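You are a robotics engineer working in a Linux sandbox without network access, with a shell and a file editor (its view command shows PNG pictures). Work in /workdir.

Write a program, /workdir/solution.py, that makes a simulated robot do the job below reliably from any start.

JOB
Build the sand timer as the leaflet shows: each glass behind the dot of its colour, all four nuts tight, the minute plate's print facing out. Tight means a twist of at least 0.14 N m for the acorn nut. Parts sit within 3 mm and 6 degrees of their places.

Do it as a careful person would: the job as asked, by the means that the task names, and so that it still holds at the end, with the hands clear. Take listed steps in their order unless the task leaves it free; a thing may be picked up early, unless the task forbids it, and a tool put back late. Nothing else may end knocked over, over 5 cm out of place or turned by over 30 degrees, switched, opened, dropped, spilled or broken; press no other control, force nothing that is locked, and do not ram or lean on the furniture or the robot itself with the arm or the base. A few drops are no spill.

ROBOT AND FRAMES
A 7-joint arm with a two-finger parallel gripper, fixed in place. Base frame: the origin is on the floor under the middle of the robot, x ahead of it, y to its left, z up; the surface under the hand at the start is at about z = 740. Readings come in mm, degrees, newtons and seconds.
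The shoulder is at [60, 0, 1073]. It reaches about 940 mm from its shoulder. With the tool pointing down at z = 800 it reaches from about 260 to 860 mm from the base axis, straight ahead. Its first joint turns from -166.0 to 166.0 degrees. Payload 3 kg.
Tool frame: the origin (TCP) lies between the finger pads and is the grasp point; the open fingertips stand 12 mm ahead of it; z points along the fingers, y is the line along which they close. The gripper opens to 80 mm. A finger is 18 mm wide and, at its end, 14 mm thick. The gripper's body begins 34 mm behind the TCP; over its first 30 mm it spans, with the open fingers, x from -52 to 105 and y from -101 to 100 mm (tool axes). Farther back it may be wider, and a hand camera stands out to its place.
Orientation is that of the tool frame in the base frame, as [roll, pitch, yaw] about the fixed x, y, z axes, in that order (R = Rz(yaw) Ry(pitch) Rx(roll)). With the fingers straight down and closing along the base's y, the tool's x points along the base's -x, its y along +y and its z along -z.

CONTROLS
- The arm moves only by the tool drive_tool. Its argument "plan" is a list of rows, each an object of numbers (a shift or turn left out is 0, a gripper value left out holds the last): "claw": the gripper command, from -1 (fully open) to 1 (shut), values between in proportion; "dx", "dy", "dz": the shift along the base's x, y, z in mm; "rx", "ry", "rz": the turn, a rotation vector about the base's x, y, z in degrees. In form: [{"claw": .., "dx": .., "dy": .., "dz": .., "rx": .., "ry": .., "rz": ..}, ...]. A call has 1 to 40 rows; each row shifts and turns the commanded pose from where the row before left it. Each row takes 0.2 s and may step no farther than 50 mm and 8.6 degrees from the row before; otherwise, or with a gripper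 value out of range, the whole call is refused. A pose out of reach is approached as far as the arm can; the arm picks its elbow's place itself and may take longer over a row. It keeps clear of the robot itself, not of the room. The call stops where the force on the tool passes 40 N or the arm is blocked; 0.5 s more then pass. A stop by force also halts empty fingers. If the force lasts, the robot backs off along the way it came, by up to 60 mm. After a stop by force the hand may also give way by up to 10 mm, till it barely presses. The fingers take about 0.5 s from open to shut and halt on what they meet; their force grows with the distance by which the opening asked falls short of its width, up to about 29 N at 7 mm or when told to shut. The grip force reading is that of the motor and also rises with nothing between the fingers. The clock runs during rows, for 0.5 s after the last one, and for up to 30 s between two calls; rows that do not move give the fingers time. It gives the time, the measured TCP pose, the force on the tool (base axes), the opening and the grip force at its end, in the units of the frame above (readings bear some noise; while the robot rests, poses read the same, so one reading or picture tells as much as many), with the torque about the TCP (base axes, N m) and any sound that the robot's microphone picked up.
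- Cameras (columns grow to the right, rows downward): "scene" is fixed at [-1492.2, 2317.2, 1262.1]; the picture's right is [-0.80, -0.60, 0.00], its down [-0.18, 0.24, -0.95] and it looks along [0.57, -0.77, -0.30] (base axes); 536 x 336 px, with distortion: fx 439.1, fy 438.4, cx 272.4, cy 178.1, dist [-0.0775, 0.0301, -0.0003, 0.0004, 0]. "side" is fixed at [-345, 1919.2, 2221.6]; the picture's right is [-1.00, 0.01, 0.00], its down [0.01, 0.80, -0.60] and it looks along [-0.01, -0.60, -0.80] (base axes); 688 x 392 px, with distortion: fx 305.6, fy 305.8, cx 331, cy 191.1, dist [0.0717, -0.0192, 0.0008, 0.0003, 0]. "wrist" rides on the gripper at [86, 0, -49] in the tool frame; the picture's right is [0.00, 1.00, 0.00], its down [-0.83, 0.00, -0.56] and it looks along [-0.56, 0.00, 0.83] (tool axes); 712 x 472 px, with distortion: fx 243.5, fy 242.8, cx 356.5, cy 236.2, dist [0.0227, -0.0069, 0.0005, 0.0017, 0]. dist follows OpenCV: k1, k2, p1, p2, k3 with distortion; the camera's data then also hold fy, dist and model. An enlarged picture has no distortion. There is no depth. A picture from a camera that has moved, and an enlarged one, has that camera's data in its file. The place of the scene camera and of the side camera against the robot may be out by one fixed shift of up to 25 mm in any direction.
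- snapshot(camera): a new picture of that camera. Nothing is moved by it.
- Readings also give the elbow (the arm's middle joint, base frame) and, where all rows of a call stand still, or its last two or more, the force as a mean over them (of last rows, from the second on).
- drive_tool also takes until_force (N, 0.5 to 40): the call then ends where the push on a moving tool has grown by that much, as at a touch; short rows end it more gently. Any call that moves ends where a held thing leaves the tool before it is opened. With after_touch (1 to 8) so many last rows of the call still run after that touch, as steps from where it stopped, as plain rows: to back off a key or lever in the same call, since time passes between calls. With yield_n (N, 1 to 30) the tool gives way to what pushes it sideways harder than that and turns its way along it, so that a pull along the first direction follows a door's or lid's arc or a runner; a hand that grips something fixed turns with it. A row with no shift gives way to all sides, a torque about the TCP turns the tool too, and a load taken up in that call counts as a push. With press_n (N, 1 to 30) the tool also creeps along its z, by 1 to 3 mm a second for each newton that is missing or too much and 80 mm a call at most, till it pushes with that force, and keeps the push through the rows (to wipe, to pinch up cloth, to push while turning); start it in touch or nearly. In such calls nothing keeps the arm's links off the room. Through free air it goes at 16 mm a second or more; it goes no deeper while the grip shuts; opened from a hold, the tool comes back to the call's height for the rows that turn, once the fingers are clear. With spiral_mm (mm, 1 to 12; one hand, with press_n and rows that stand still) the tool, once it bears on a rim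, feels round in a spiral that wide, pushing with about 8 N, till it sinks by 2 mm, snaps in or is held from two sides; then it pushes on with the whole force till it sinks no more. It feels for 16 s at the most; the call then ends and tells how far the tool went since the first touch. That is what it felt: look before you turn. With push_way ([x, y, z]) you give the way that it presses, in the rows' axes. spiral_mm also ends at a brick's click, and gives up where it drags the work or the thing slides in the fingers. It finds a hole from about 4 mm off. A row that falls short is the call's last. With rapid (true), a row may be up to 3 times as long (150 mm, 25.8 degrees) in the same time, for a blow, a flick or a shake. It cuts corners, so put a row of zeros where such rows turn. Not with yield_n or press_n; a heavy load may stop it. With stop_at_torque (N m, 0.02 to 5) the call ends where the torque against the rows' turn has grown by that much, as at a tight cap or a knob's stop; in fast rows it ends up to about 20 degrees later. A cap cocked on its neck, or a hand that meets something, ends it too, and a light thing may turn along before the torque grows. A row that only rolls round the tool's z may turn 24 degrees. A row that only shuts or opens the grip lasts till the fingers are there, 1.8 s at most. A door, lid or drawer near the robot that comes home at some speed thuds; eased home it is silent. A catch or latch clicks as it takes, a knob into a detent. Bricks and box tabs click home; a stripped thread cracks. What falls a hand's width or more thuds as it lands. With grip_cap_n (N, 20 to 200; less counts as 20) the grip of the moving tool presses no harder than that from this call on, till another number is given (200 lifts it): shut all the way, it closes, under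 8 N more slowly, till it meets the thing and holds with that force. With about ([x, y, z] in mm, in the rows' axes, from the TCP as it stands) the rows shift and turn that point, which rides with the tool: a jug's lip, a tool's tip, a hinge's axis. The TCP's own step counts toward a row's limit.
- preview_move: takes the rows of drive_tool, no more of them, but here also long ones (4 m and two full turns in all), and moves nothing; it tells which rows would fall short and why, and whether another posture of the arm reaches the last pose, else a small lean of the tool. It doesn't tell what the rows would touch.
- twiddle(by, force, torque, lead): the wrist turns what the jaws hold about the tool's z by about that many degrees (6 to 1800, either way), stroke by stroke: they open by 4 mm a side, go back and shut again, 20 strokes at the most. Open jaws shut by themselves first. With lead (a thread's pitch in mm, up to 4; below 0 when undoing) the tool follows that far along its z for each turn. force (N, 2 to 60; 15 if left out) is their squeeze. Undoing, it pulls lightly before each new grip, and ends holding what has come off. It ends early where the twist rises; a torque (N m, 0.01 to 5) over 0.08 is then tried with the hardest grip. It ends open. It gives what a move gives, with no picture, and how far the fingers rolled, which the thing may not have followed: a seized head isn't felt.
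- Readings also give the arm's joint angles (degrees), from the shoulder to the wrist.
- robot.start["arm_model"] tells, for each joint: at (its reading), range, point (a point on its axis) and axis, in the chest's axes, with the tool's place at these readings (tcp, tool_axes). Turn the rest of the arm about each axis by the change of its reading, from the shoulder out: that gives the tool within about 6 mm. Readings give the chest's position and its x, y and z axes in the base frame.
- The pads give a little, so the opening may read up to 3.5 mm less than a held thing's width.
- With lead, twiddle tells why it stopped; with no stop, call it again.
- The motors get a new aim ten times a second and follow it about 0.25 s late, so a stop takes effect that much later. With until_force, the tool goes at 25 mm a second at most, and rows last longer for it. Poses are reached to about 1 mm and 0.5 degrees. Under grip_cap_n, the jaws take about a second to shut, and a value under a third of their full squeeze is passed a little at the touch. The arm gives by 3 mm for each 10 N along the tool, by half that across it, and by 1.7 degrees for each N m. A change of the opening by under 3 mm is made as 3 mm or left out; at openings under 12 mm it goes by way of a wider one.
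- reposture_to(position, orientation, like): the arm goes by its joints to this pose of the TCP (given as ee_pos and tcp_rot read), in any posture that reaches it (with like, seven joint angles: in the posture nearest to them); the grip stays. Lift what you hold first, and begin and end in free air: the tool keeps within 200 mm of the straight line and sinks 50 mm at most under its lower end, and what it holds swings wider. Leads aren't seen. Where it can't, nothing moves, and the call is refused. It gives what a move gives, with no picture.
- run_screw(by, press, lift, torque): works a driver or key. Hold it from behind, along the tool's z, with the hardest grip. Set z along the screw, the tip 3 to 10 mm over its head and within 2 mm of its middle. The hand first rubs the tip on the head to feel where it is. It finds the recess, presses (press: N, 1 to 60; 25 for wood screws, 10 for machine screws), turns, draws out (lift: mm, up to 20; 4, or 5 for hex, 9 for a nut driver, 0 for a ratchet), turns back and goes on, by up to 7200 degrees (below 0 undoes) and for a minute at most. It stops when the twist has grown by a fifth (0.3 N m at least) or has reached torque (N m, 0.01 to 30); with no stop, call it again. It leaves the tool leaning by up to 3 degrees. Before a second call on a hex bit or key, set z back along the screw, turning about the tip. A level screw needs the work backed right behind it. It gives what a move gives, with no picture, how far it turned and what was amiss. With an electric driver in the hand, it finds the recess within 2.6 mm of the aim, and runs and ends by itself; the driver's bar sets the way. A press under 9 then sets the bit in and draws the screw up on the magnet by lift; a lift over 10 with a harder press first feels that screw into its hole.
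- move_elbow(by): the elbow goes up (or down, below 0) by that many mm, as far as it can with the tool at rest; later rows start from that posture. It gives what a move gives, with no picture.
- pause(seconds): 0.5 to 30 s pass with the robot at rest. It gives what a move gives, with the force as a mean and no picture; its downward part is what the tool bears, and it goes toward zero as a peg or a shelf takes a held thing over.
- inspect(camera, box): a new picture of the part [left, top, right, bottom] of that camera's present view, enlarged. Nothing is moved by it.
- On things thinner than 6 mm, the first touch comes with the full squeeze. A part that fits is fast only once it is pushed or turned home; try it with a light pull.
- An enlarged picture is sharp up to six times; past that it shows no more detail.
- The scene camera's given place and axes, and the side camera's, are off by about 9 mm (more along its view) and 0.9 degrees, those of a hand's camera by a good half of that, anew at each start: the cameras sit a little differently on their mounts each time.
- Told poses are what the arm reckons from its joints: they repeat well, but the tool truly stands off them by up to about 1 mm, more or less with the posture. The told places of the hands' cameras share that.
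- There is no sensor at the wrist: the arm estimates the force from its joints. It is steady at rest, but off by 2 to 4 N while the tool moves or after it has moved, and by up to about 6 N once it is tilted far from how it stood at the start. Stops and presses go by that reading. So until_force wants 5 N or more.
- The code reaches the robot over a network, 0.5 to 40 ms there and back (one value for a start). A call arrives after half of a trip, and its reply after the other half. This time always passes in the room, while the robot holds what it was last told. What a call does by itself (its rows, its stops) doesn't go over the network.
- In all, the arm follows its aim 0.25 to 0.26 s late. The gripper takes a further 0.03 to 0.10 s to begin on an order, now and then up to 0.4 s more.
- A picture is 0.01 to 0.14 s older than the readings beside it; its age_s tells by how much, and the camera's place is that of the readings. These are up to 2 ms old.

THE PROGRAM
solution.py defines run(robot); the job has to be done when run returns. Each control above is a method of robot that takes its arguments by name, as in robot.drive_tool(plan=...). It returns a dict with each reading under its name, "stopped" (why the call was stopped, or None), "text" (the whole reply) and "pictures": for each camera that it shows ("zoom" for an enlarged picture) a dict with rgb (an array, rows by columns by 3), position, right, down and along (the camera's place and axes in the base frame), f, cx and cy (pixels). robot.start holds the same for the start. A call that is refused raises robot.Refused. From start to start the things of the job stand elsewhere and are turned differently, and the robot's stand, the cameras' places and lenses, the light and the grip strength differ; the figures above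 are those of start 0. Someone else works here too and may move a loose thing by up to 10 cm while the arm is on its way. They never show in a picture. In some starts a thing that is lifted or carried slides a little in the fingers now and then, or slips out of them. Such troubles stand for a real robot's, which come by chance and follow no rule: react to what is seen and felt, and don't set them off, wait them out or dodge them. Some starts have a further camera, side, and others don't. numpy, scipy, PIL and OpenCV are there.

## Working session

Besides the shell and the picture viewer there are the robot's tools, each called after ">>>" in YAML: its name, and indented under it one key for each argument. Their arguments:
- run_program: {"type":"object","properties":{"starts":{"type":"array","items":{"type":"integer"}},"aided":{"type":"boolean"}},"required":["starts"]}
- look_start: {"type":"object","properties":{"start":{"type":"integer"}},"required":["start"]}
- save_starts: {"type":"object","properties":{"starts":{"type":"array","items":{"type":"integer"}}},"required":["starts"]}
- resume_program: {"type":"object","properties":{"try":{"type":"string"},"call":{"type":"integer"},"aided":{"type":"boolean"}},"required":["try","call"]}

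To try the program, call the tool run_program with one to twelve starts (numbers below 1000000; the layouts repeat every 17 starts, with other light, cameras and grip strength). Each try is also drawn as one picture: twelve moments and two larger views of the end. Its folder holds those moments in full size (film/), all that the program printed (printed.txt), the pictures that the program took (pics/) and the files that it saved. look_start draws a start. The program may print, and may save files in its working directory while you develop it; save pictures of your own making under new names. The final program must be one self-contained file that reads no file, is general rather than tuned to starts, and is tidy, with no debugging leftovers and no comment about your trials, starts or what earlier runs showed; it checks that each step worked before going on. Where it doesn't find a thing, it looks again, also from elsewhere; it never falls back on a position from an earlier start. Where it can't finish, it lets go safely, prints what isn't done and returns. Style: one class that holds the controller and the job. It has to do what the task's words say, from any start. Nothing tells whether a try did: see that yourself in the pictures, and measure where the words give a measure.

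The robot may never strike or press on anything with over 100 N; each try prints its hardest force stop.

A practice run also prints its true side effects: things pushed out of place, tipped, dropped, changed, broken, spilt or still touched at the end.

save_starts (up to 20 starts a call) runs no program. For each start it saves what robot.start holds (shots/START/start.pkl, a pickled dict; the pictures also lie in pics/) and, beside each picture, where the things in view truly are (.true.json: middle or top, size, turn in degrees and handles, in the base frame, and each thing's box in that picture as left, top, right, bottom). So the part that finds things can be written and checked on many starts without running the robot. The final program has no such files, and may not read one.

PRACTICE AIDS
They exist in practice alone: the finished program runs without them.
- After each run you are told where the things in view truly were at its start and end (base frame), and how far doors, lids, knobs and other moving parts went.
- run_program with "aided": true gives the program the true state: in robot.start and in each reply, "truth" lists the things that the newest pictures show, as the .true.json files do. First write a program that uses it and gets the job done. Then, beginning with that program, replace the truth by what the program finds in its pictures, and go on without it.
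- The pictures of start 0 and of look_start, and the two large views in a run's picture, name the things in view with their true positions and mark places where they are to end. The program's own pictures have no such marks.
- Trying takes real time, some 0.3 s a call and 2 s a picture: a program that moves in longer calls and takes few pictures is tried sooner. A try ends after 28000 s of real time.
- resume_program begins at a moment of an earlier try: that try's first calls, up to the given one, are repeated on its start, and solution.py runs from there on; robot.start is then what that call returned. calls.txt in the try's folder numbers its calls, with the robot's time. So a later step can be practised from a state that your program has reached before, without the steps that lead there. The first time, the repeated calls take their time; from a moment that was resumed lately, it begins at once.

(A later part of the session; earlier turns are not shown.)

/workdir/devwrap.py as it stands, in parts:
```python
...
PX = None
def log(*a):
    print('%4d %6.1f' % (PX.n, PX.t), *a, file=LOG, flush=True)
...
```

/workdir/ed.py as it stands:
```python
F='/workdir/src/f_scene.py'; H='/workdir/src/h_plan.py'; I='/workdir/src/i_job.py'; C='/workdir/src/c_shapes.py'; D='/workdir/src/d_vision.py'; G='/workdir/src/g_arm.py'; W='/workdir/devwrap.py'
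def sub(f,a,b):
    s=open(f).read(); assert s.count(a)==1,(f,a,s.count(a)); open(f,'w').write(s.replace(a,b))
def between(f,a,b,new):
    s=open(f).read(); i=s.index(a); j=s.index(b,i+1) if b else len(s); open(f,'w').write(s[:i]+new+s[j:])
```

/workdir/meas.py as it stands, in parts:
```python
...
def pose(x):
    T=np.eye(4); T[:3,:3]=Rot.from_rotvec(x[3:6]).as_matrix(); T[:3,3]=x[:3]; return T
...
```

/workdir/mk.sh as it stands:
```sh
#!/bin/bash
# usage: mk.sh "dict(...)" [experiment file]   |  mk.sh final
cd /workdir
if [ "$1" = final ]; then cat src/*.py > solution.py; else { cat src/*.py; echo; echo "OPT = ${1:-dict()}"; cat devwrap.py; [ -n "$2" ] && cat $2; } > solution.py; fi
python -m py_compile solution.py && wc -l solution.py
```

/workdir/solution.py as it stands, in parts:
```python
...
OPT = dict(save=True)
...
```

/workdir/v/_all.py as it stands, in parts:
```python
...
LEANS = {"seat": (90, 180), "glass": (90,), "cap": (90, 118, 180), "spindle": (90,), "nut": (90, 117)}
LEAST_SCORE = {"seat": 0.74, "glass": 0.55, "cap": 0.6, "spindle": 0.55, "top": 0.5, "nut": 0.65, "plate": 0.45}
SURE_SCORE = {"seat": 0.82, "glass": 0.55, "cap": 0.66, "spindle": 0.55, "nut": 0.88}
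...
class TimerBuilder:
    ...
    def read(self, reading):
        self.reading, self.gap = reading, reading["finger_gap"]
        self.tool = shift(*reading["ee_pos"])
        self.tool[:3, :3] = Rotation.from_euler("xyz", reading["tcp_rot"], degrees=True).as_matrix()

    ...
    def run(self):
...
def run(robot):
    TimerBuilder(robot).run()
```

```bash
cd /workdir && sed -n 400,800p src/i_job.py
```

```text
        """A way to take a loose part that blocks the next step."""
        places = [self.base[:3, 3]] + [part.pose[:3, 3] for part in self.wanted()]
        others = [part for part in self.loose if part.kind != "plate" and not self.steps_for(part)]
        others.sort(key=lambda part: np.linalg.norm(places - part.pose[:3, 3], axis=1).min())
        if others and self.plan_next(others):
            needed = list(others)
            for part in reversed(others):
                fewer = [other for other in needed if other is not part]
                needed = fewer if self.plan_next(fewer) else needed
            return next(filter(None, map(self.plan_moving, needed)), None)
        return None

    def plan_dragging(self):
        """A way to drag the plate clear, if it has fallen so that the fingers can't get round it."""
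        for plate in self.wanted():
            if plate.kind == "plate" and not is_level(plate.pose):
                scene = self.scene([plate])
                if not route(self.arm, scene, edge_pinches(plate), HEIGHTS["plate"] + 16, FINGER[0]):
                    return dragging(self.arm, scene, plate)
        return None

    def plan_shifting(self):
        """The least shift of the timer over the table that makes good room for the next step."""
        start, scene, best = self.base, self.scene(timer=False), (-np.inf, None)
        body = [corners((-105, 105), (-70, 46), (0, 160))]
        least = min(10, room(scene, start[None], body)[0] - 1)
        for distance in (30, 48, 70, 100, 140):
            if best[0] > -16 - 0.1 * distance:
                break
            for a in range(0, 360, 30):
                goal = shift(*apply(turn(z=a), [distance, 0, 0])) @ start
                if room(scene, np.array(between(start, goal, 12)), body).min() > least:
                    self.base = goal
                    plan = self.carrying_way(start) and self.plan_next()
                    self.base = start
                    if plan and plan.merit - 0.1 * distance > best[0]:
                        best = plan.merit - 0.1 * distance, goal
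        return best[1]

    def carrying_way(self, other):
        """The way to a grip on the top's waist that the arm can keep while the timer shifts to another pose."""
        grips = np.array([pose for group in grasps(SimpleNamespace(kind="top", pose=shift(z=TOP_SEAT)))[:3] for pose in group])
        grips = grips[postures(self.arm, other @ grips)[1]]
        return route(self.arm, self.scene(), self.base @ grips, opening("top"), FINGER[0])

    # -------- handling

    def take(self, way):
        """Picks a loose part up, looking at it twice on the way down."""
        part = way.part
        grasp = inverse(part.pose) @ way.pose
        if part.kind == "top":
            # Once held, the top hides the base.
            self.visit_top(self.carrying_way(self.base))
        self.enter(way, way.gap)
        if not self.sight(part, 12):
            return
        aside = sidestep(part.kind, part.pose, inverse(grasp))
        if aside.any():
            self.move(shift(*aside) @ self.aim, shift(*aside) @ part.pose @ grasp)
        else:
            self.move(shift(z=22) @ part.pose @ grasp)
            if not self.sight(part, 4):
                return
            self.move(shift(z=14) @ part.pose @ grasp, step=10)
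        grip = part.pose @ grasp
        if self.feel(grip, 3, 7) and np.linalg.norm(difference(self.tool, grip)[:3]) > 2.7:
            self.surveyed = False
            raise RuntimeError(f"the hand met something at the {part.kind}")
        if by_edges(part.kind, inverse(grasp)):
            self.feel(shift(z=-4) @ grip, 1)
        self.grip(0)
        width = width_of(part.kind, inverse(grasp))
        if not 0.5 * width < self.gap < (width + 1.5 if is_upright(part) else way.gap - 8):
            self.grip(way.gap)
            self.move(shift(*aside) @ self.aim)
            self.surveyed = False
            raise RuntimeError(f"the fingers missed the {part.kind}")
        way.pose = self.aim
        part.hold, part.way, self.held = hold_of(part, self.tool), way, part
        self.loose = [other for other in self.loose if other is not part]
        self.move(shift(z=45 if part.kind == "spindle" else 20) @ self.aim, step=12)

    def release(self):
        part, self.held = self.held, None
        self.grip(max(WIDTHS[part.kind] + 10, self.gap + 8))
        aside = shift(*sidestep(part.kind, self.tool @ part.hold, part.hold)) @ self.aim
        self.move(aside, shift(z=30) @ aside, step=15)

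    def drag(self, way):
        """Presses the shut fingertips on the fallen plate and draws it along."""
        self.enter(way, 0)
        self.move(shift(z=30) @ way.pose)
        self.surveyed = False
        if self.feel(shift(z=-8) @ way.pose, 2):
            pressing = shift(z=-1.5) @ self.aim
            self.move(pressing, way.pull @ pressing, step=6)

    def set_down(self):
        """Leaves the held part where it is easy to take anew, upright if the hold allows, or else where it was taken from."""
        part, scene = self.held, self.scene()
        self.sight_held()
        if part.kind == "plate":
            rests = [self.plate_rests(part, self.tool @ part.hold, scene)] if by_edges(part.kind, part.hold) else []
        else:
            rests = standing_rests(self.arm, scene, part.kind) + lying_rests(self.arm, scene, part.kind)
        ways = (route_to(self.arm, scene, part.kind, part.hold, poses) for poses in rests)
        way = next(filter(None, ways), part.way)
        self.carry(way, shift(z=25) @ way.pose)
        if not self.feel(shift(z=5) @ way.pose, 4):
            self.feel(shift(z=-4) @ way.pose)
        if self.tool[2, 3] > way.pose[2, 3] + 9 and way is not part.way:
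            self.fixtures = np.vstack([self.fixtures, apply(self.tool @ part.hold, CLOUDS[part.kind])])
            raise RuntimeError(f"the {part.kind} met something over its spot")
        part.pose = come_to_rest(part.kind, self.tool @ part.hold)
        self.release()
        self.loose.append(part)
        self.surveyed &= way is not part.way

    def install(self, way):
        """Brings the held part into its place, and lets go only once it has gone in."""
        part = self.held
        goal = inverse(self.base) @ way.pose @ part.hold
        step = min(self.steps_for(part), key=lambda step: np.linalg.norm(step.pose[:3, 3] - goal[:3, 3]))
        self.carry(way, way.lifted)
        if part.kind != "top":
            self.sight_base(12)
        self.sight_held()
        for x, y in TRIAL_OFFSETS:
            self.move(shift(z=step.entry + 10) @ self.placing(goal))
            if part.kind == "nut":
                self.sight_rod(step)
            elif part.kind != "top":
                self.sight_base(3)
            self.sight_held()
            target = self.placing(goal @ shift(x, y))
            if (self.lower_plate if part.kind == "plate" else self.lower)(step, target):
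                break
            self.move(shift(z=target[2, 3] + step.entry + 10 - self.aim[2, 3]) @ self.aim, step=10)
        else:
            self.surveyed = False
            raise RuntimeError(f"the {part.kind} does not go in")
        step.placed, step.way = True, way
        if part.kind == "nut":
            self.held = None
            self.screw(step)
        else:
            self.release()
        if part.kind != "plate":
            self.confirm(step)

    def placing(self, goal):
        """The tool's pose that puts the held part at a pose on the base, provided that the hand has room there."""
        target = self.base @ goal @ inverse(self.held.hold)
        if not np.isfinite(comfort(self.arm, self.scene(), [target], self.gap)[0]) or not self.goals(self.held, self.held.hold):
            raise RuntimeError(f"the {self.held.kind} can no longer go in this way")
        return target

    def hover(self, target, height, lead):
        """Brings a point of the held part truly over where it is to be with the tool at a target, and returns the aim."""
        self.move(shift(z=height + 1) @ target, step=4)
        lag = (apply(self.aim @ self.held.hold, lead) - apply(self.tool @ self.held.hold, lead))[:2]
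        self.move(shift(*lag, height) @ target)
        return shift(*lag) @ target

    def lower(self, step, target):
        """Lowers the held part by touch, and tells whether it has come to rest as deep as it should."""
        target = self.hover(target, step.entry + 3, [0, 0, 0])
        if step.kind == "spindle" and not self.feel(shift(z=step.entry - 8) @ target):
            self.feel(shift(z=8) @ target, 5, 8)
        self.sink(target)
        for radius in (2, 2.7):
            if step.kind != "spindle" and self.tool[2, 3] > target[2, 3] + 2.5:
                # Stirred under a light push, a part that has caught on a rim slips off it.
                middle = shift(z=self.tool[2, 3] - target[2, 3] - 1.5) @ target
                self.move(*(shift(*apply(turn(z=a), [radius, 0, 0])) @ middle for a in range(0, 361, 45)), middle, step=1.1)
                self.sink(target)
        # A spindle that binds far down its rod slides the rest of the way once it is let go.
        return -2.5 < self.tool[2, 3] - target[2, 3] < (60 if step.kind == "spindle" else 2.5)

    def sink(self, target):
        """Feels down to a target, and again after each touch for as long as that gains depth."""
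        height = np.inf
        while target[2, 3] + 2.5 < self.tool[2, 3] < height - 1.5:
            height = self.tool[2, 3]
            self.feel(shift(z=-5) @ target)

    def lower_plate(self, step, target):
        """Weaves the plate's leading corner across the slot as it sinks, and tells whether it has gone in."""
        part, end = self.held, held_end(self.held.hold)
        corner = [-65 * end, 0, 0]
        target = self.hover(target, step.entry + 3, corner)
        rise = self.table + DECK - apply(target @ part.hold, corner)[2]
        self.move(*(shift(*side * self.base[:2, 1], rise + z) @ target for side, z in WEAVE), step=0.7)
        # The slot holds the plate back when the hand turns.
        straight, before = self.aim, self.sight_edge()
        self.move(nudge(straight, [0, 0, 0, 0, 0, -3 * end]))
        caught = self.sight_edge() < before - 1.3
        self.move(straight)
        if not caught:
            # The deck has swung it up in the fingers.
            pads, pitch = shift(z=PAD), np.degrees(WEAVE[-1][1] / 124)
            part.hold = pads @ turn(*-end * pitch * part.hold[:3, 1]) @ inverse(pads) @ part.hold
        return caught

    def screw(self, step):
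        """Turns the nut between the fingers down till the twist has twice risen to what is asked."""
        stops = 0
        for by in (360, 1800, 1080, 720, 720):
            self.command(self.robot.twiddle, None, by=by, force=15, torque=NUT_TORQUE, lead=NUT_PITCH)
            reason = self.reading["stopped"] or ""
            stops = stops + 1 if "torque asked" in reason or "too hard" in reason else 0
            offset = self.sight_fitted(step) if self.gap > WIDTHS["nut"] else None
            if stops == 2 or offset is None:
                break
            self.base = shift(*offset[:2]) @ self.base
            self.move(self.nut_grip(step, offset[2]), step=3)
        step.tight = stops == 2
        self.grip(opening("nut"))
        self.move(shift(z=35) @ self.aim, step=15)

    def nut_grip(self, step, rise):
        """The tool's pose, turned as it is, round a nut that stands so high over its place."""
        return shift(*apply(self.base @ step.pose, [0, 0, max(rise, 0)])) @ pinch(TIPS["nut"], heading(self.aim[:3, 0]), 0)

    def confirm(self, step):
        """Counts a step as done if its part is seen in place and tight, and as yet to begin if the part is not there."""
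        self.sight_base(12)
        offset = self.sight_fitted(step)
        step.placed = offset is not None and np.linalg.norm(offset[:2 if step.kind == "nut" else 3]) < 3
        if not step.placed:
            self.surveyed = False
            raise RuntimeError(f"the {step.kind} is not seen in its place")
        step.rise = offset[2]
        step.done = step.kind != "nut" or step.tight and step.rise < 1.5

    def finish(self, step):
        """Goes back to a part that is on the base, to check it and bring it fully home."""
        if step.kind == "plate":
            self.push_plate(step)
            return
        self.enter(step.way, opening(step.kind))
        self.confirm(step)
        if not step.done:
            grip = self.nut_grip(step, step.rise)
            self.move(shift(z=20) @ grip)
            self.feel(grip, 3, 7)
            self.screw(step)
            self.confirm(step)

    def push_plate(self, step):
        """Unless the plate is seen home and upright, slides it along the slot with a finger and draws it upright."""
        seen = self.sight_plate()
        if seen.score < 0.5:
            step.placed = self.surveyed = False
            raise RuntimeError("the plate is not seen in its slot")
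        step.done = seen.end == 0 and abs(seen.sway) < 1.5
        if step.done:
            return
        ways = {end: self.push_way(end, seen.out) for end in ([seen.end] if seen.end else [-1, 1])}
        end = max(ways, key=lambda end: ways[end].merit if ways[end] else -np.inf)
        way = ways[end]
        if not way:
            raise RuntimeError("there is no room to push the plate home")
        self.enter(way, 80)
        self.move(shift(z=30) @ way.pose)
        if self.feel(way.pose, 3, 7):
            raise RuntimeError("the hand met something beside the plate")
        self.feel(shift(*-end * (seen.out + 11) * self.base[:2, 0]) @ way.pose, 2, 6)
        if not seen.end:
            self.move(shift(*-seen.sway * self.base[:2, 1]) @ self.aim, step=1)
        self.move(shift(*end * 12 * self.base[:2, 0]) @ self.aim, step=4)

    def visit_top(self, way):
        """Brings the open hand over the top's place on the timer, and sights the base from there."""
        if not way:
            raise RuntimeError("there is no room over the timer")
        self.enter(way, opening("top"))
        self.sight_base(12)

    def shift_timer(self, goal):
        """Takes the timer by its top's waist and moves it, barely lifted, to another pose on the table."""
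        way = self.carrying_way(goal)
        grasp = inverse(self.base) @ way.pose
        self.visit_top(way)
        self.move(shift(z=16) @ self.base @ grasp)
        self.feel(self.base @ grasp, 3, 7)
        self.grip(0)
        try:
            if abs(self.gap - WIDTHS["top"]) > 3:
                raise RuntimeError("the fingers missed the timer's top")
            self.move(shift(z=5) @ self.aim, shift(z=5) @ goal @ grasp, goal @ grasp, step=6)
        finally:
            self.base = shift(*(self.tool @ inverse(grasp))[:2, 3] - self.base[:2, 3]) @ self.base
            self.grip(opening("top"))
        self.move(shift(z=45) @ self.aim)
        self.sight_base(12)

    # -------- the job

    def advance(self):
        """Does the one thing that brings the job on from its present state."""
        if not self.held:
            self.leave()
        unfinished = [step for step in self.steps if step.placed and not step.done]
        if self.held:
            goals = self.goals(self.held, self.held.hold) if self.surveyed else []
            way = route_to(self.arm, self.scene(), self.held.kind, self.held.hold, goals)
            if way:
                self.install(way)
            else:
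                self.set_down()
        elif not self.surveyed:
            self.survey()
        elif unfinished:
            self.finish(unfinished[0])
        elif not self.wanted():
            self.surveyed = False
            raise RuntimeError(f"no {self.due()[0].kind} was found")
        else:
            self.start_step()

    def start_step(self):
        """Takes a part that is due, or else makes room for that."""
        kind = self.due()[0].kind
        if way := self.plan_next() or self.plan_clearing():
            self.take(way)
        elif way := self.plan_dragging():
            self.drag(way)
        elif kind in ("nut", "plate") and (goal := self.plan_shifting()) is not None:
            self.shift_timer(goal)
        else:
            self.surveyed = False
            raise RuntimeError(f"there is no way to fit a {kind}")

    def withdraw(self):
        """Sets down whatever is still held, and takes the hand clear."""
        self.leave()
        if self.held:
            self.set_down()
            self.leave()

    def attempt(self, action):
        """Does something, and tells whether it went without trouble."""
        try:
            action()
        except (RuntimeError, self.robot.Refused) as trouble:
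            print(f"Trouble: {trouble}")
            return False
        return True

    def run(self):
        moves = troubles = 0
        while self.due() and moves < 24 and troubles < 7:
            done = sum(step.done for step in self.steps)
            troubles += not self.attempt(self.advance)
            moves += 1
            if sum(step.done for step in self.steps) > done:
                moves = troubles = 0
        for _ in range(3):
            if self.attempt(self.withdraw):
                break
        left = [step.kind for step in self.steps if not step.done]
        print(f"Not done: {', '.join(left)}." if left else "The sand timer is built.")


def run(robot):
    TimerBuilder(robot).run()
```

```bash
cd /workdir && ./mk.sh final && grep -l "slipped" runs/0{2,3}*/log.txt | wc -l; for f in $(grep -l "slipped" runs/032*/log.txt runs/027*/log.txt); do echo == $f; grep -B5 "slipped" $f | cut -c1-170; done | head -150
```

```text
2107 solution.py
22
== runs/032_start187/log.txt
 119  141.2 -- cpu 1.5
 119  141.2 SET DOWN seat
 120  141.2   held seat match 0.65 -> 0.94 d [-0.2  0.4 -0.4 -0.1  0.1 -0. ] free 0.94 [ 0.  0. -0.] 
 120  141.2   path [50, 50, 50, 50, 50, 50, 50, 65, 65, 65, 80, 110, 110, 110, 110, 110, 110, 110, 110, 110, 110, 110, 125, 125, 125, 110, 80, 80, 50, 50, 50, 50, 50, 50,
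 122  149.0    drive_tool pos [487.4, -209.4, 845.1] F [-0.1, -1.3, -0.7] gap 0.0 stopped in row 27: the held thing left the tool; the commanded pose is []
 122  149.0 TROUBLE the seat has slipped out of the fingers
--
 443  553.2   sight spindle match 0.83 d [-0.2  1.1  0.   0.   0.   0. ] 
 445  555.0   sight spindle match 0.85 d [1.  0.5 0.  0.  0.  0. ] 
 447  557.8   feel False short by [-0.3  0.1  0.1] [-0.1 -0.   0. ] F [0.8, 0.0, 1.4]
 448  558.7   grip 0 -> 16.4 37.1
 449  560.1    drive_tool pos [745.0, -375.4, 886.0] F [0.1, -0.4, 0.0] gap 0.0 stopped in row 5: the held thing left the tool; the commanded pose is  []
 449  560.1 TROUBLE the spindle has slipped out of the fingers
--
 693 1323.5   sight nut match 0.83 d [ 0.3 -0.1  0.   0.   0.  -0.4] 
 695 1325.7   sight nut match 0.90 d [ 0.6  0.3  0.  -0.  -0.   0.8] 
 697 1328.7   feel False short by [ 0.2 -0.5  0.3] [-0.   0.1  0.1] F [-1.4, 0.5, 0.7]
 698 1329.6   grip 0 -> 24.5 37.5
 699 1330.8    drive_tool pos [677.6, -178.0, 776.5] F [-0.7, 0.2, -2.1] gap 0.0 stopped in row 3: the held thing left the tool; the commanded pose is  []
 699 1330.8 TROUBLE the nut has slipped out of the fingers
== runs/032_start190/log.txt
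 561 1136.1 -- cpu 2.1
 561 1136.1 SET DOWN nut
 562 1136.1   held nut match 0.61 -> 0.98 d [-0.6  0.5 -0.3 -0.1 -0.  -0.2] free 0.98 [-0.1  0.   0.1] 
 562 1136.1   path [50, 50, 52, 53, 53, 54, 54, 54, 54, 53, 53, 54, 54, 55, 55, 55, 55, 55, 54, 54, 53, 52, 51, 66, 65, 25] cpu 0.1
 564 1140.2    drive_tool pos [530.3, -313.6, 814.5] F [0.0, 2.7, 0.5] gap 0.0 stopped in row 10: the held thing left the tool; the commanded pose is []
 564 1140.2 TROUBLE the nut has slipped out of the fingers
== runs/032_start192/log.txt
 601  758.1   sight spindle match 0.91 d [-0.4  0.6  0.   0.   0.   0. ] 
 603  760.0   sight spindle match 0.86 d [ 1.7 -0.3  0.   0.   0.   0. ] 
 605  762.8   feel False short by [ 0.2 -0.5 -0. ] [-0.   0.   0.1] F [-1.2, -0.4, 0.6]
 606  763.7   grip 0 -> 16.8 22.0
 607  764.8    drive_tool pos [819.0, -317.2, 884.8] F [-1.3, -0.3, -1.1] gap 0.0 stopped in row 4: the held thing left the tool; the commanded pose is  []
 607  764.8 TROUBLE the spindle has slipped out of the fingers
--
 653  818.3   grip 0 -> 16.3 22.1
 654  819.8 -- cpu 0.9
 654  819.8 INSTALL spindle at [-80.  28.  22.] tilt [-10.1   0. ] merit -2
 654  819.8   path [65, 65, 65, 65, 65, 65, 65, 65, 65, 65, 65, 65, 65, 65, 155, 155, 175, 175] cpu 0.2
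 656  822.2    drive_tool pos [788.3, -254.5, 901.3] F [-0.2, -0.1, -1.3] gap 0.0 stopped in row 3: the held thing left the tool; the commanded pose is  []
 656  822.2 TROUBLE the spindle has slipped out of the fingers
--
 754  941.2   grip 0 -> 21.4 21.8
 755  942.3 -- cpu 1.0
 755  942.3 INSTALL nut at [ 80.  -28.  135.7] tilt [-0.1  0. ] merit -2
 755  942.3   path [50, 50, 50, 50, 50, 95, 110, 110, 155, 155, 155, 155, 155, 181, 181] cpu 0.2
 756  943.4    drive_tool pos [590.9, -157.5, 803.8] F [-0.5, -0.3, -0.3] gap 0.0 stopped in row 2: the held thing left the tool; the commanded pose is  []
 756  943.4 TROUBLE the nut has slipped out of the fingers
== runs/032_start195/log.txt
 455  706.1   grip 0 -> 21.0 26.9
 456  707.2 -- cpu 0.8
 456  707.2 INSTALL nut at [ 80.  -28.  135.7] tilt [0.1 0. ] merit -2
 456  707.2   path [50, 50, 50, 50, 50, 50, 50, 50, 95, 155, 155, 155, 181, 181] cpu 0.2
 458  709.8    drive_tool pos [542.9, -240.1, 804.9] F [1.0, 0.1, 0.0] gap 0.0 stopped in row 6: the held thing left the tool; the commanded pose is  []
 458  709.8 TROUBLE the nut has slipped out of the fingers
== runs/032_start196/log.txt
 540 1080.3 -- cpu 2.3
 540 1080.3 SET DOWN nut
 541 1080.3   held nut match 0.75 -> 0.98 d [-0.5  0.1  0.7  0.1 -0.2  0.2] free 0.99 [-0.3 -0.   0.2] 
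 541 1080.3   path [50, 50, 50, 51, 51, 52, 52, 52, 97, 112, 127, 142, 142, 142, 127, 68, 68, 53, 53, 54, 54, 53, 53, 53, 53, 52, 52, 51, 51, 50, 50, 50, 25] cpu 0.2
 543 1088.7    drive_tool pos [379.3, 206.3, 810.0] F [2.2, -2.0, 1.6] gap 0.0 stopped in row 30: the held thing left the tool; the commanded pose is []
 543 1088.7 TROUBLE the nut has slipped out of the fingers
== runs/027_start171/log.txt
 494  752.6   grip 0 -> 20.5 44.3
 495  753.7 -- cpu 0.7
 495  753.7 INSTALL nut at [ 80.   28.  135.7] tilt [-0.1  0. ] merit -2
 495  753.7   path [50, 50, 65, 125, 155, 155, 155, 181, 181] cpu 0.2
 497  756.1    drive_tool pos [607.8, -119.4, 868.5] F [-0.5, 0.3, -1.7] gap 0.0 stopped in row 4: the held thing left the tool; the commanded pose is  []
 497  756.1 TROUBLE the nut has slipped out of the fingers
== runs/027_start176/log.txt
 333  392.6   sight spindle match 0.83 d [-0.3 -0.5  0.   0.   0.   0. ] 
 335  394.4   sight spindle match 0.81 d [0.6 0.2 0.  0.  0.  0. ] 
 337  397.1   feel False short by [ 0.6 -0.2  0.1] [-0.1  0.  -0. ] F [0.4, 1.1, 0.6]
 338  398.0   grip 0 -> 16.6 21.5
 339  399.1    drive_tool pos [760.8, -238.0, 886.1] F [0.3, 1.2, 1.2] gap 0.0 stopped in row 4: the held thing left the tool; the commanded pose is  []
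 339  399.1 TROUBLE the spindle has slipped out of the fingers
--
 588  956.5 -- cpu 2.6
 588  956.5 SET DOWN nut
 589  956.5   held nut match 0.32 -> 0.52 d [ 3.  -0.8 -1.   0.1  4.   0.2] free 0.52 [ 0.2 -0.1 -0.1] 
 589  956.5   path [50, 50, 50, 50, 50, 50, 50, 50, 50, 50, 50, 50, 50, 50, 50, 50, 50, 50, 25] cpu 0.1
 590  957.9    drive_tool pos [535.8, 23.1, 808.8] F [-0.7, 0.3, 1.0] gap 0.0 stopped in row 2: the held thing left the tool; the commanded pose is  []
 590  957.9 TROUBLE the nut has slipped out of the fingers
--
 736 1288.7 -- cpu 2.2
 736 1288.7 SET DOWN nut
 737 1288.7   held nut match 0.90 -> 0.92 d [-0.1  0.1  0.   0.  -0.3 -0. ] free 0.92 [-0.1  0.1  0. ] 
 737 1288.7   path [50, 50, 50, 50, 50, 50, 50, 50, 50, 50, 50, 50, 50, 50, 50, 25] cpu 0.1
 739 1292.4    drive_tool pos [469.7, 52.8, 802.9] F [-0.3, -0.4, 1.3] gap 0.0 stopped in row 7: the held thing left the tool; the commanded pose is  []
 739 1292.4 TROUBLE the nut has slipped out of the fingers
== runs/027_start177/log.txt
 474  763.2 -- cpu 1.7
 474  763.2 SET DOWN nut
 475  763.2   held nut match 0.85 -> 0.85 d [ 0.   0.4 -0.  -0.  -0.2  0. ] free 0.84 [ 0.1  0.1 -0. ] 
 475  763.2   path [50, 50, 50, 50, 50, 50, 50, 50, 50, 50, 50, 50, 50, 50, 50, 50, 50, 50, 50, 50, 50, 50, 50, 50, 50, 50, 50, 50, 50, 50, 50, 50, 25] cpu 0.1
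 477  766.0    drive_tool pos [337.2, -166.4, 808.0] F [0.7, 0.3, -1.0] gap 0.0 stopped in row 5: the held thing left the tool; the commanded pose is  []
 477  766.0 TROUBLE the nut has slipped out of the fingers
--
 724 1362.0 -- cpu 2.1
 724 1362.0 SET DOWN nut
 725 1362.0   held nut match 0.80 -> 0.84 d [ 0.1  0.3  0.1 -0.2  0.   0.2] free 0.85 [ 0.  0. -0.] 
 725 1362.0   path [50, 50, 50, 50, 50, 50, 50, 50, 50, 50, 95, 95, 95, 95, 110, 110, 110, 110, 50, 50, 50, 50, 50, 50, 50, 50, 25] cpu 0.2
 728 1373.4    drive_tool pos [471.2, -68.6, 807.4] F [0.9, -1.6, -0.1] gap 0.0 stopped in row 4: the held thing left the tool; the commanded pose is  []
 728 1373.4 TROUBLE the nut has slipped out of the fingers
--
 791 1440.3   grip 0 -> 21.1 44.1
 792 1441.4 -- cpu 0.6
 792 1441.4 INSTALL nut at [-80.  -28.  135.7] tilt [-0.1  0. ] merit -2
 792 1441.4   path [50, 50, 50, 50, 50, 50, 50, 125, 155, 185, 185, 185, 185, 185, 180, 180, 180, 180, 180, 180] cpu 0.3
 793 1442.9    drive_tool pos [469.7, 450.0, 804.8] F [0.8, -0.4, -0.8] gap 0.0 stopped in row 2: the held thing left the tool; the commanded pose is  []
 793 1442.9 TROUBLE the nut has slipped out of the fingers
== runs/027_start181/log.txt
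 182  214.2   sight glass match 0.91 d [-0.3 -0.1  0.   0.   0.   0. ] 
 184  216.1   sight glass match 0.84 d [0.1 0.6 0.  0.  0.  0. ] 
 186  218.8   feel False short by [ 0.4 -0.2 -0.1] [-0.2 -0.  -0.1] F [1.3, -0.8, -0.8]
 187  219.7   grip 0 -> 19.1 21.3
 188  220.8    drive_tool pos [704.4, 371.8, 860.1] F [2.0, -0.1, -0.4] gap 0.0 stopped in row 3: the held thing left the tool; the commanded pose is  []
 188  220.8 TROUBLE the glass has slipped out of the fingers
--
 659 1299.9 -- cpu 2.2
 659 1299.9 SET DOWN nut
 660 1299.9   held nut match 0.88 -> 0.93 d [ 0.5  0.1 -0.5  0.   0.   0. ] free 0.95 [ 0.3 -0.  -0.2] 
 660 1299.9   path [50, 50, 50, 50, 50, 50, 50, 110, 125, 125, 155, 185, 185, 185, 185, 185, 185, 170, 155, 80, 80, 80, 50, 50, 50, 50, 50, 50, 50, 50, 50, 50, 50, 25] cp
 662 1303.0    drive_tool pos [591.3, -228.7, 808.0] F [2.9, -1.8, 0.1] gap 0.0 stopped in row 4: the held thing left the tool; the commanded pose is  []
 662 1303.0 TROUBLE the nut has slipped out of the fingers
```

```bash
cd /workdir && cat rs.py t39.py t40.py ck.py brief.py mont.py; ls runs | tail -30
```

```text
from ck import *
import glob,json,os,re
import functools
@functools.cache
def numbering(run):
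    calls=[int(l.split()[0]) for l in open(run+'/calls.txt') if l.strip().endswith('inspect')]
    return dict(zip(calls,sorted(int(f.split('/')[-1].split('_')[0]) for f in glob.glob(run+'/pics/*zoom.json'))))
def pic(run,n):
    n=numbering(run)[n]
    p=json.load(open(f'{run}/pics/{n:03d}_zoom.json')); p['rgb']=cv2.imread(f'{run}/pics/{n:03d}_zoom.png')[...,::-1]; return p
def stocks(run):
    """call numbers at which a stock was taken, with the first calls of its tiled views"""
    calls=[l.split()[-1] for l in open(run+'/calls.txt') if l[0].isdigit()]
    s=''.join('i' if c=='inspect' else '.' for c in calls)
    tiles=[m.start()+1 for m in re.finditer('iiii',s)]
    out=[]; last=0
    for l in open(run+'/log.txt'):
        if ' STOCK ' in l:
            n=int(l.split()[0]); out.append((n,[t for t in tiles if start<t<=n])) 
        elif ' grip 0 ' in l: start=int(l.split()[0])
    return out
def state(run,n):
    cks=sorted(glob.glob(run+'/ck*.pkl')); after=[c for c in cks if int(c[-8:-4])>=n]; before=[c for c in cks if int(c[-8:-4])<n]
    return load(before[-1]),load(after[0] if after else before[-1])
def views_of(run,firsts,b):
    out=[]
    for n in firsts:
        ps=[pic(run,n+i) for i in range(4)]; rgb,f,c=stitch(ps); T=camera_pose(ps[0])
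        v=SimpleNamespace(rgb=np.nan_to_num(rgb).round().astype(np.uint8),hidden=np.isnan(rgb[...,0]),focal=f,centre=c,pose=T@b.correction,table=b.tint)
        hide_hand(v,T@inverse(b.mount),0,1); out.append(v)
    return out
from rs import *
from multiprocessing import Pool
def job(a):
    run,n,firsts=a
    b0,b=state(run,n)
    if b.steps[-1].placed: return ''
    vs=views_of(run,firsts,b); t=time.time()
    p=find_plate(vs,b.table,b.area,b.leaflet,None); t=time.time()-t
    old=[q for q in load(sorted(glob.glob(run+'/ck*.pkl'))[1]).loose if q.kind=='plate'][0]
    s='%s %d nv %d %.1fs '%(run[5:],n,len(vs),t)
    if p: s+='%.2f %s dots %d %d'%(p.score,difference(old.pose,p.pose),dots_seen(vs,p.pose),dots_seen(vs,p.pose@turn(z=180)))
    else: s+='NONE'
    q=find_plate(vs,b.table,b.area,b.leaflet,old.pose)
    s+=' | last %s'%(q and '%.2f %s'%(q.score,difference(old.pose,q.pose)[[0,1,5]]))
    t=time.time(); cl=pale_clouds(vs,b.table,b.area,b.leaflet); t=time.time()-t
    fs=[locate_fallen_plate(vs,c) for c in cl]
    s+=' | %.1fs '%t+' '.join('%d:%.2f@%.0f'%(len(c),f.score,np.linalg.norm(middle_of(f)-middle_of(old))) for c,f in zip(cl,fs))
    return s
if __name__=='__main__':
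    cv2.setNumThreads(1)
    jobs=[(r,n,f) for r in sorted(glob.glob('runs/032_*')) for n,f in stocks(r) if 100<n<740]
    for s in Pool(2).imap(job,jobs):
        if s: print(s,flush=True)
from rs import *
ims=[]
for run,k in (('runs/032_start189',1),('runs/032_start193',2),('runs/032_start191',2)):
    n,firsts=stocks(run)[k]; b0,b=state(run,n); vs=views_of(run,firsts,b)
    for v in vs[1],vs[4]:
        im=v.rgb[...,::-1].copy(); m=im.copy()//3; m[coloured(v,'ivory')]=(255,255,255); m[coloured(v,'steel')]=(255,200,100)
        ims+= [cv2.resize(x,None,fx=.33,fy=.33,interpolation=cv2.INTER_AREA) for x in (im,m)]
tile(ims,4,'v/m.png')
from dev import *
import sys,time
g=load_src(); globals().update(g)
np.set_printoptions(legacy='1.25',suppress=True,precision=1,linewidth=200)
def load(f):
    b=g['TimerBuilder'].__new__(g['TimerBuilder']); vars(b).update(pickle.load(open(f,'rb'))); b.robot=SimpleNamespace(Refused=KeyError); return b
import sys,re,subprocess
for f in sys.argv[1:]:
    out=subprocess.run(['python','summ.py',f],capture_output=True,text=True).stdout.split('\n'); print(out[0]); cs=[]
    for l in out[1:]:
        cs+=re.findall(r' c(\d+)/(\d+)',l)
        odd=any(k in l for k in ('TROUBLE','SLIP','NOPATH','STOP','REF','SHIFT','SOUND','#','None')) or len(re.findall(r' h\.',l))>3 or 'STOCK False' in l
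        odd|=any(float(x)<.6 for x in re.findall(r' [sb](\.\d\d)',l) if x!='.00')
        odd|=any(max(abs(float(y)) for y in x.split(','))>3 for x in re.findall(r' h\.\d\d\((.*?)\)',l))
        if odd: print('  ',l[:300])
    print('   carries',len(cs),'time',sum(int(a) for a,_ in cs),'joint off',sorted(int(b) for _,b in cs)[-5:])
import sys,cv2,numpy as np
# usage: mont.py out cols w [r] files...
out=sys.argv[1]; cols=int(sys.argv[2]); w=int(sys.argv[3]); fs=sys.argv[4:]
rot=fs[0]=='r'
if rot: fs=fs[1:]
ims=[]
for f in fs:
    im=cv2.imread(f)
    if rot: im=im[::-1,::-1]
    im=cv2.resize(im,(w,int(w*im.shape[0]/im.shape[1])),interpolation=cv2.INTER_CUBIC if w>im.shape[1] else cv2.INTER_AREA)
    cv2.putText(im,f.split('/')[-1][:-4],(3,12),0,0.45,(0,0,255),1); ims.append(im)
h=max(i.shape[0] for i in ims)
ims=[np.pad(i,((0,h-i.shape[0]),(0,0),(0,0))) for i in ims]
while len(ims)%cols: ims.append(ims[0]*0)
cv2.imwrite(out,np.vstack([np.hstack(ims[i:i+cols]) for i in range(0,len(ims),cols)]))
029_start144
029_start145
029_start157
029_start162
029_start163
029_start164
030_start137
030_start139
030_start145
030_start157
030_start162
030_start164
031_start137
031_start139
031_start157
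031_start162
031_start163
031_start164
032_start187
032_start188
032_start189
032_start190
032_start191
032_start192
032_start193
032_start194
032_start195
032_start196
032_start197
032_start203
```

```bash
cd /workdir && cat > exp20.py <<'EOF'
def experiment(b):
    skip = [s for s in b.steps if s.kind in ('seat', 'glass', 'cap', 'nut')]
    for s in skip: s.done = True
    real = type(b).scene
    def scene(without=(), timer=True):
        late = [s for s in skip if b.steps[13].placed]
        for s in late: s.placed = True
        try: return real(b, without, timer)
        finally:
            for s in late: s.placed = False
    b.scene = scene
    b.plan_shifting = lambda: None
    def tp():
        t = [t for t in PX.truth if 'plate' in t['name']]
        return t and {k: t[0].get(k) for k in ('centre', 'yaw', 'tilt')}
    rng = np.random.default_rng(int(abs(PX.start['ee_pos'][0]) * 10))
    left = dict(rows=None if OPT.get('resume') else int(rng.choice([2, 4, 5, 6, 7, 8, 9, 10, 12, 14, 17])))
    drive = b.drive
    def dropping(rows, goal, **o):
        if b.held and b.held.kind == 'plate' and left['rows'] is not None:
            if left['rows'] < len(rows) or o:
                k = min(left['rows'], len(rows) - 1); left['rows'] = None
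                rows = [dict(r) for r in rows[:k + 1]]; rows[max(0, k - 1)]['claw'] = 0.3
                b.read(b.robot.drive_tool(plan=rows)); b.aim = b.tool; b.last_plate = b.tool @ b.held.hold
                log('DROP at', b.last_plate[:3, 3], 'base', b.base[:3, 3])
                b.robot.pause(seconds=1); b.read(b.robot.drive_tool(plan=[dict(dz=20)])); b.aim = b.tool
                b.held, b.surveyed = None, False
                raise RuntimeError('the plate has slipped out of the fingers')
            left['rows'] -= len(rows)
        return drive(rows, goal, **o)
    b.drive = dropping
    stock = b.take_stock
    def take_stock(views):
        r = stock(views); log('  true plate', tp())
        for p in b.loose:
            if p.kind == 'plate': log('  plate axes', p.pose[:3, :3].T.round(2).tolist())
        return r
    b.take_stock = take_stock
    b.run()
EOF
python - <<'EOF'
from ed import *
sub(F,'"nut": 0.65, "plate": 0.45}','"nut": 0.65, "plate": 0.6}')
EOF
./mk.sh "dict(save=True, troubles=5)" exp20.py
```

```text
2282 solution.py
```

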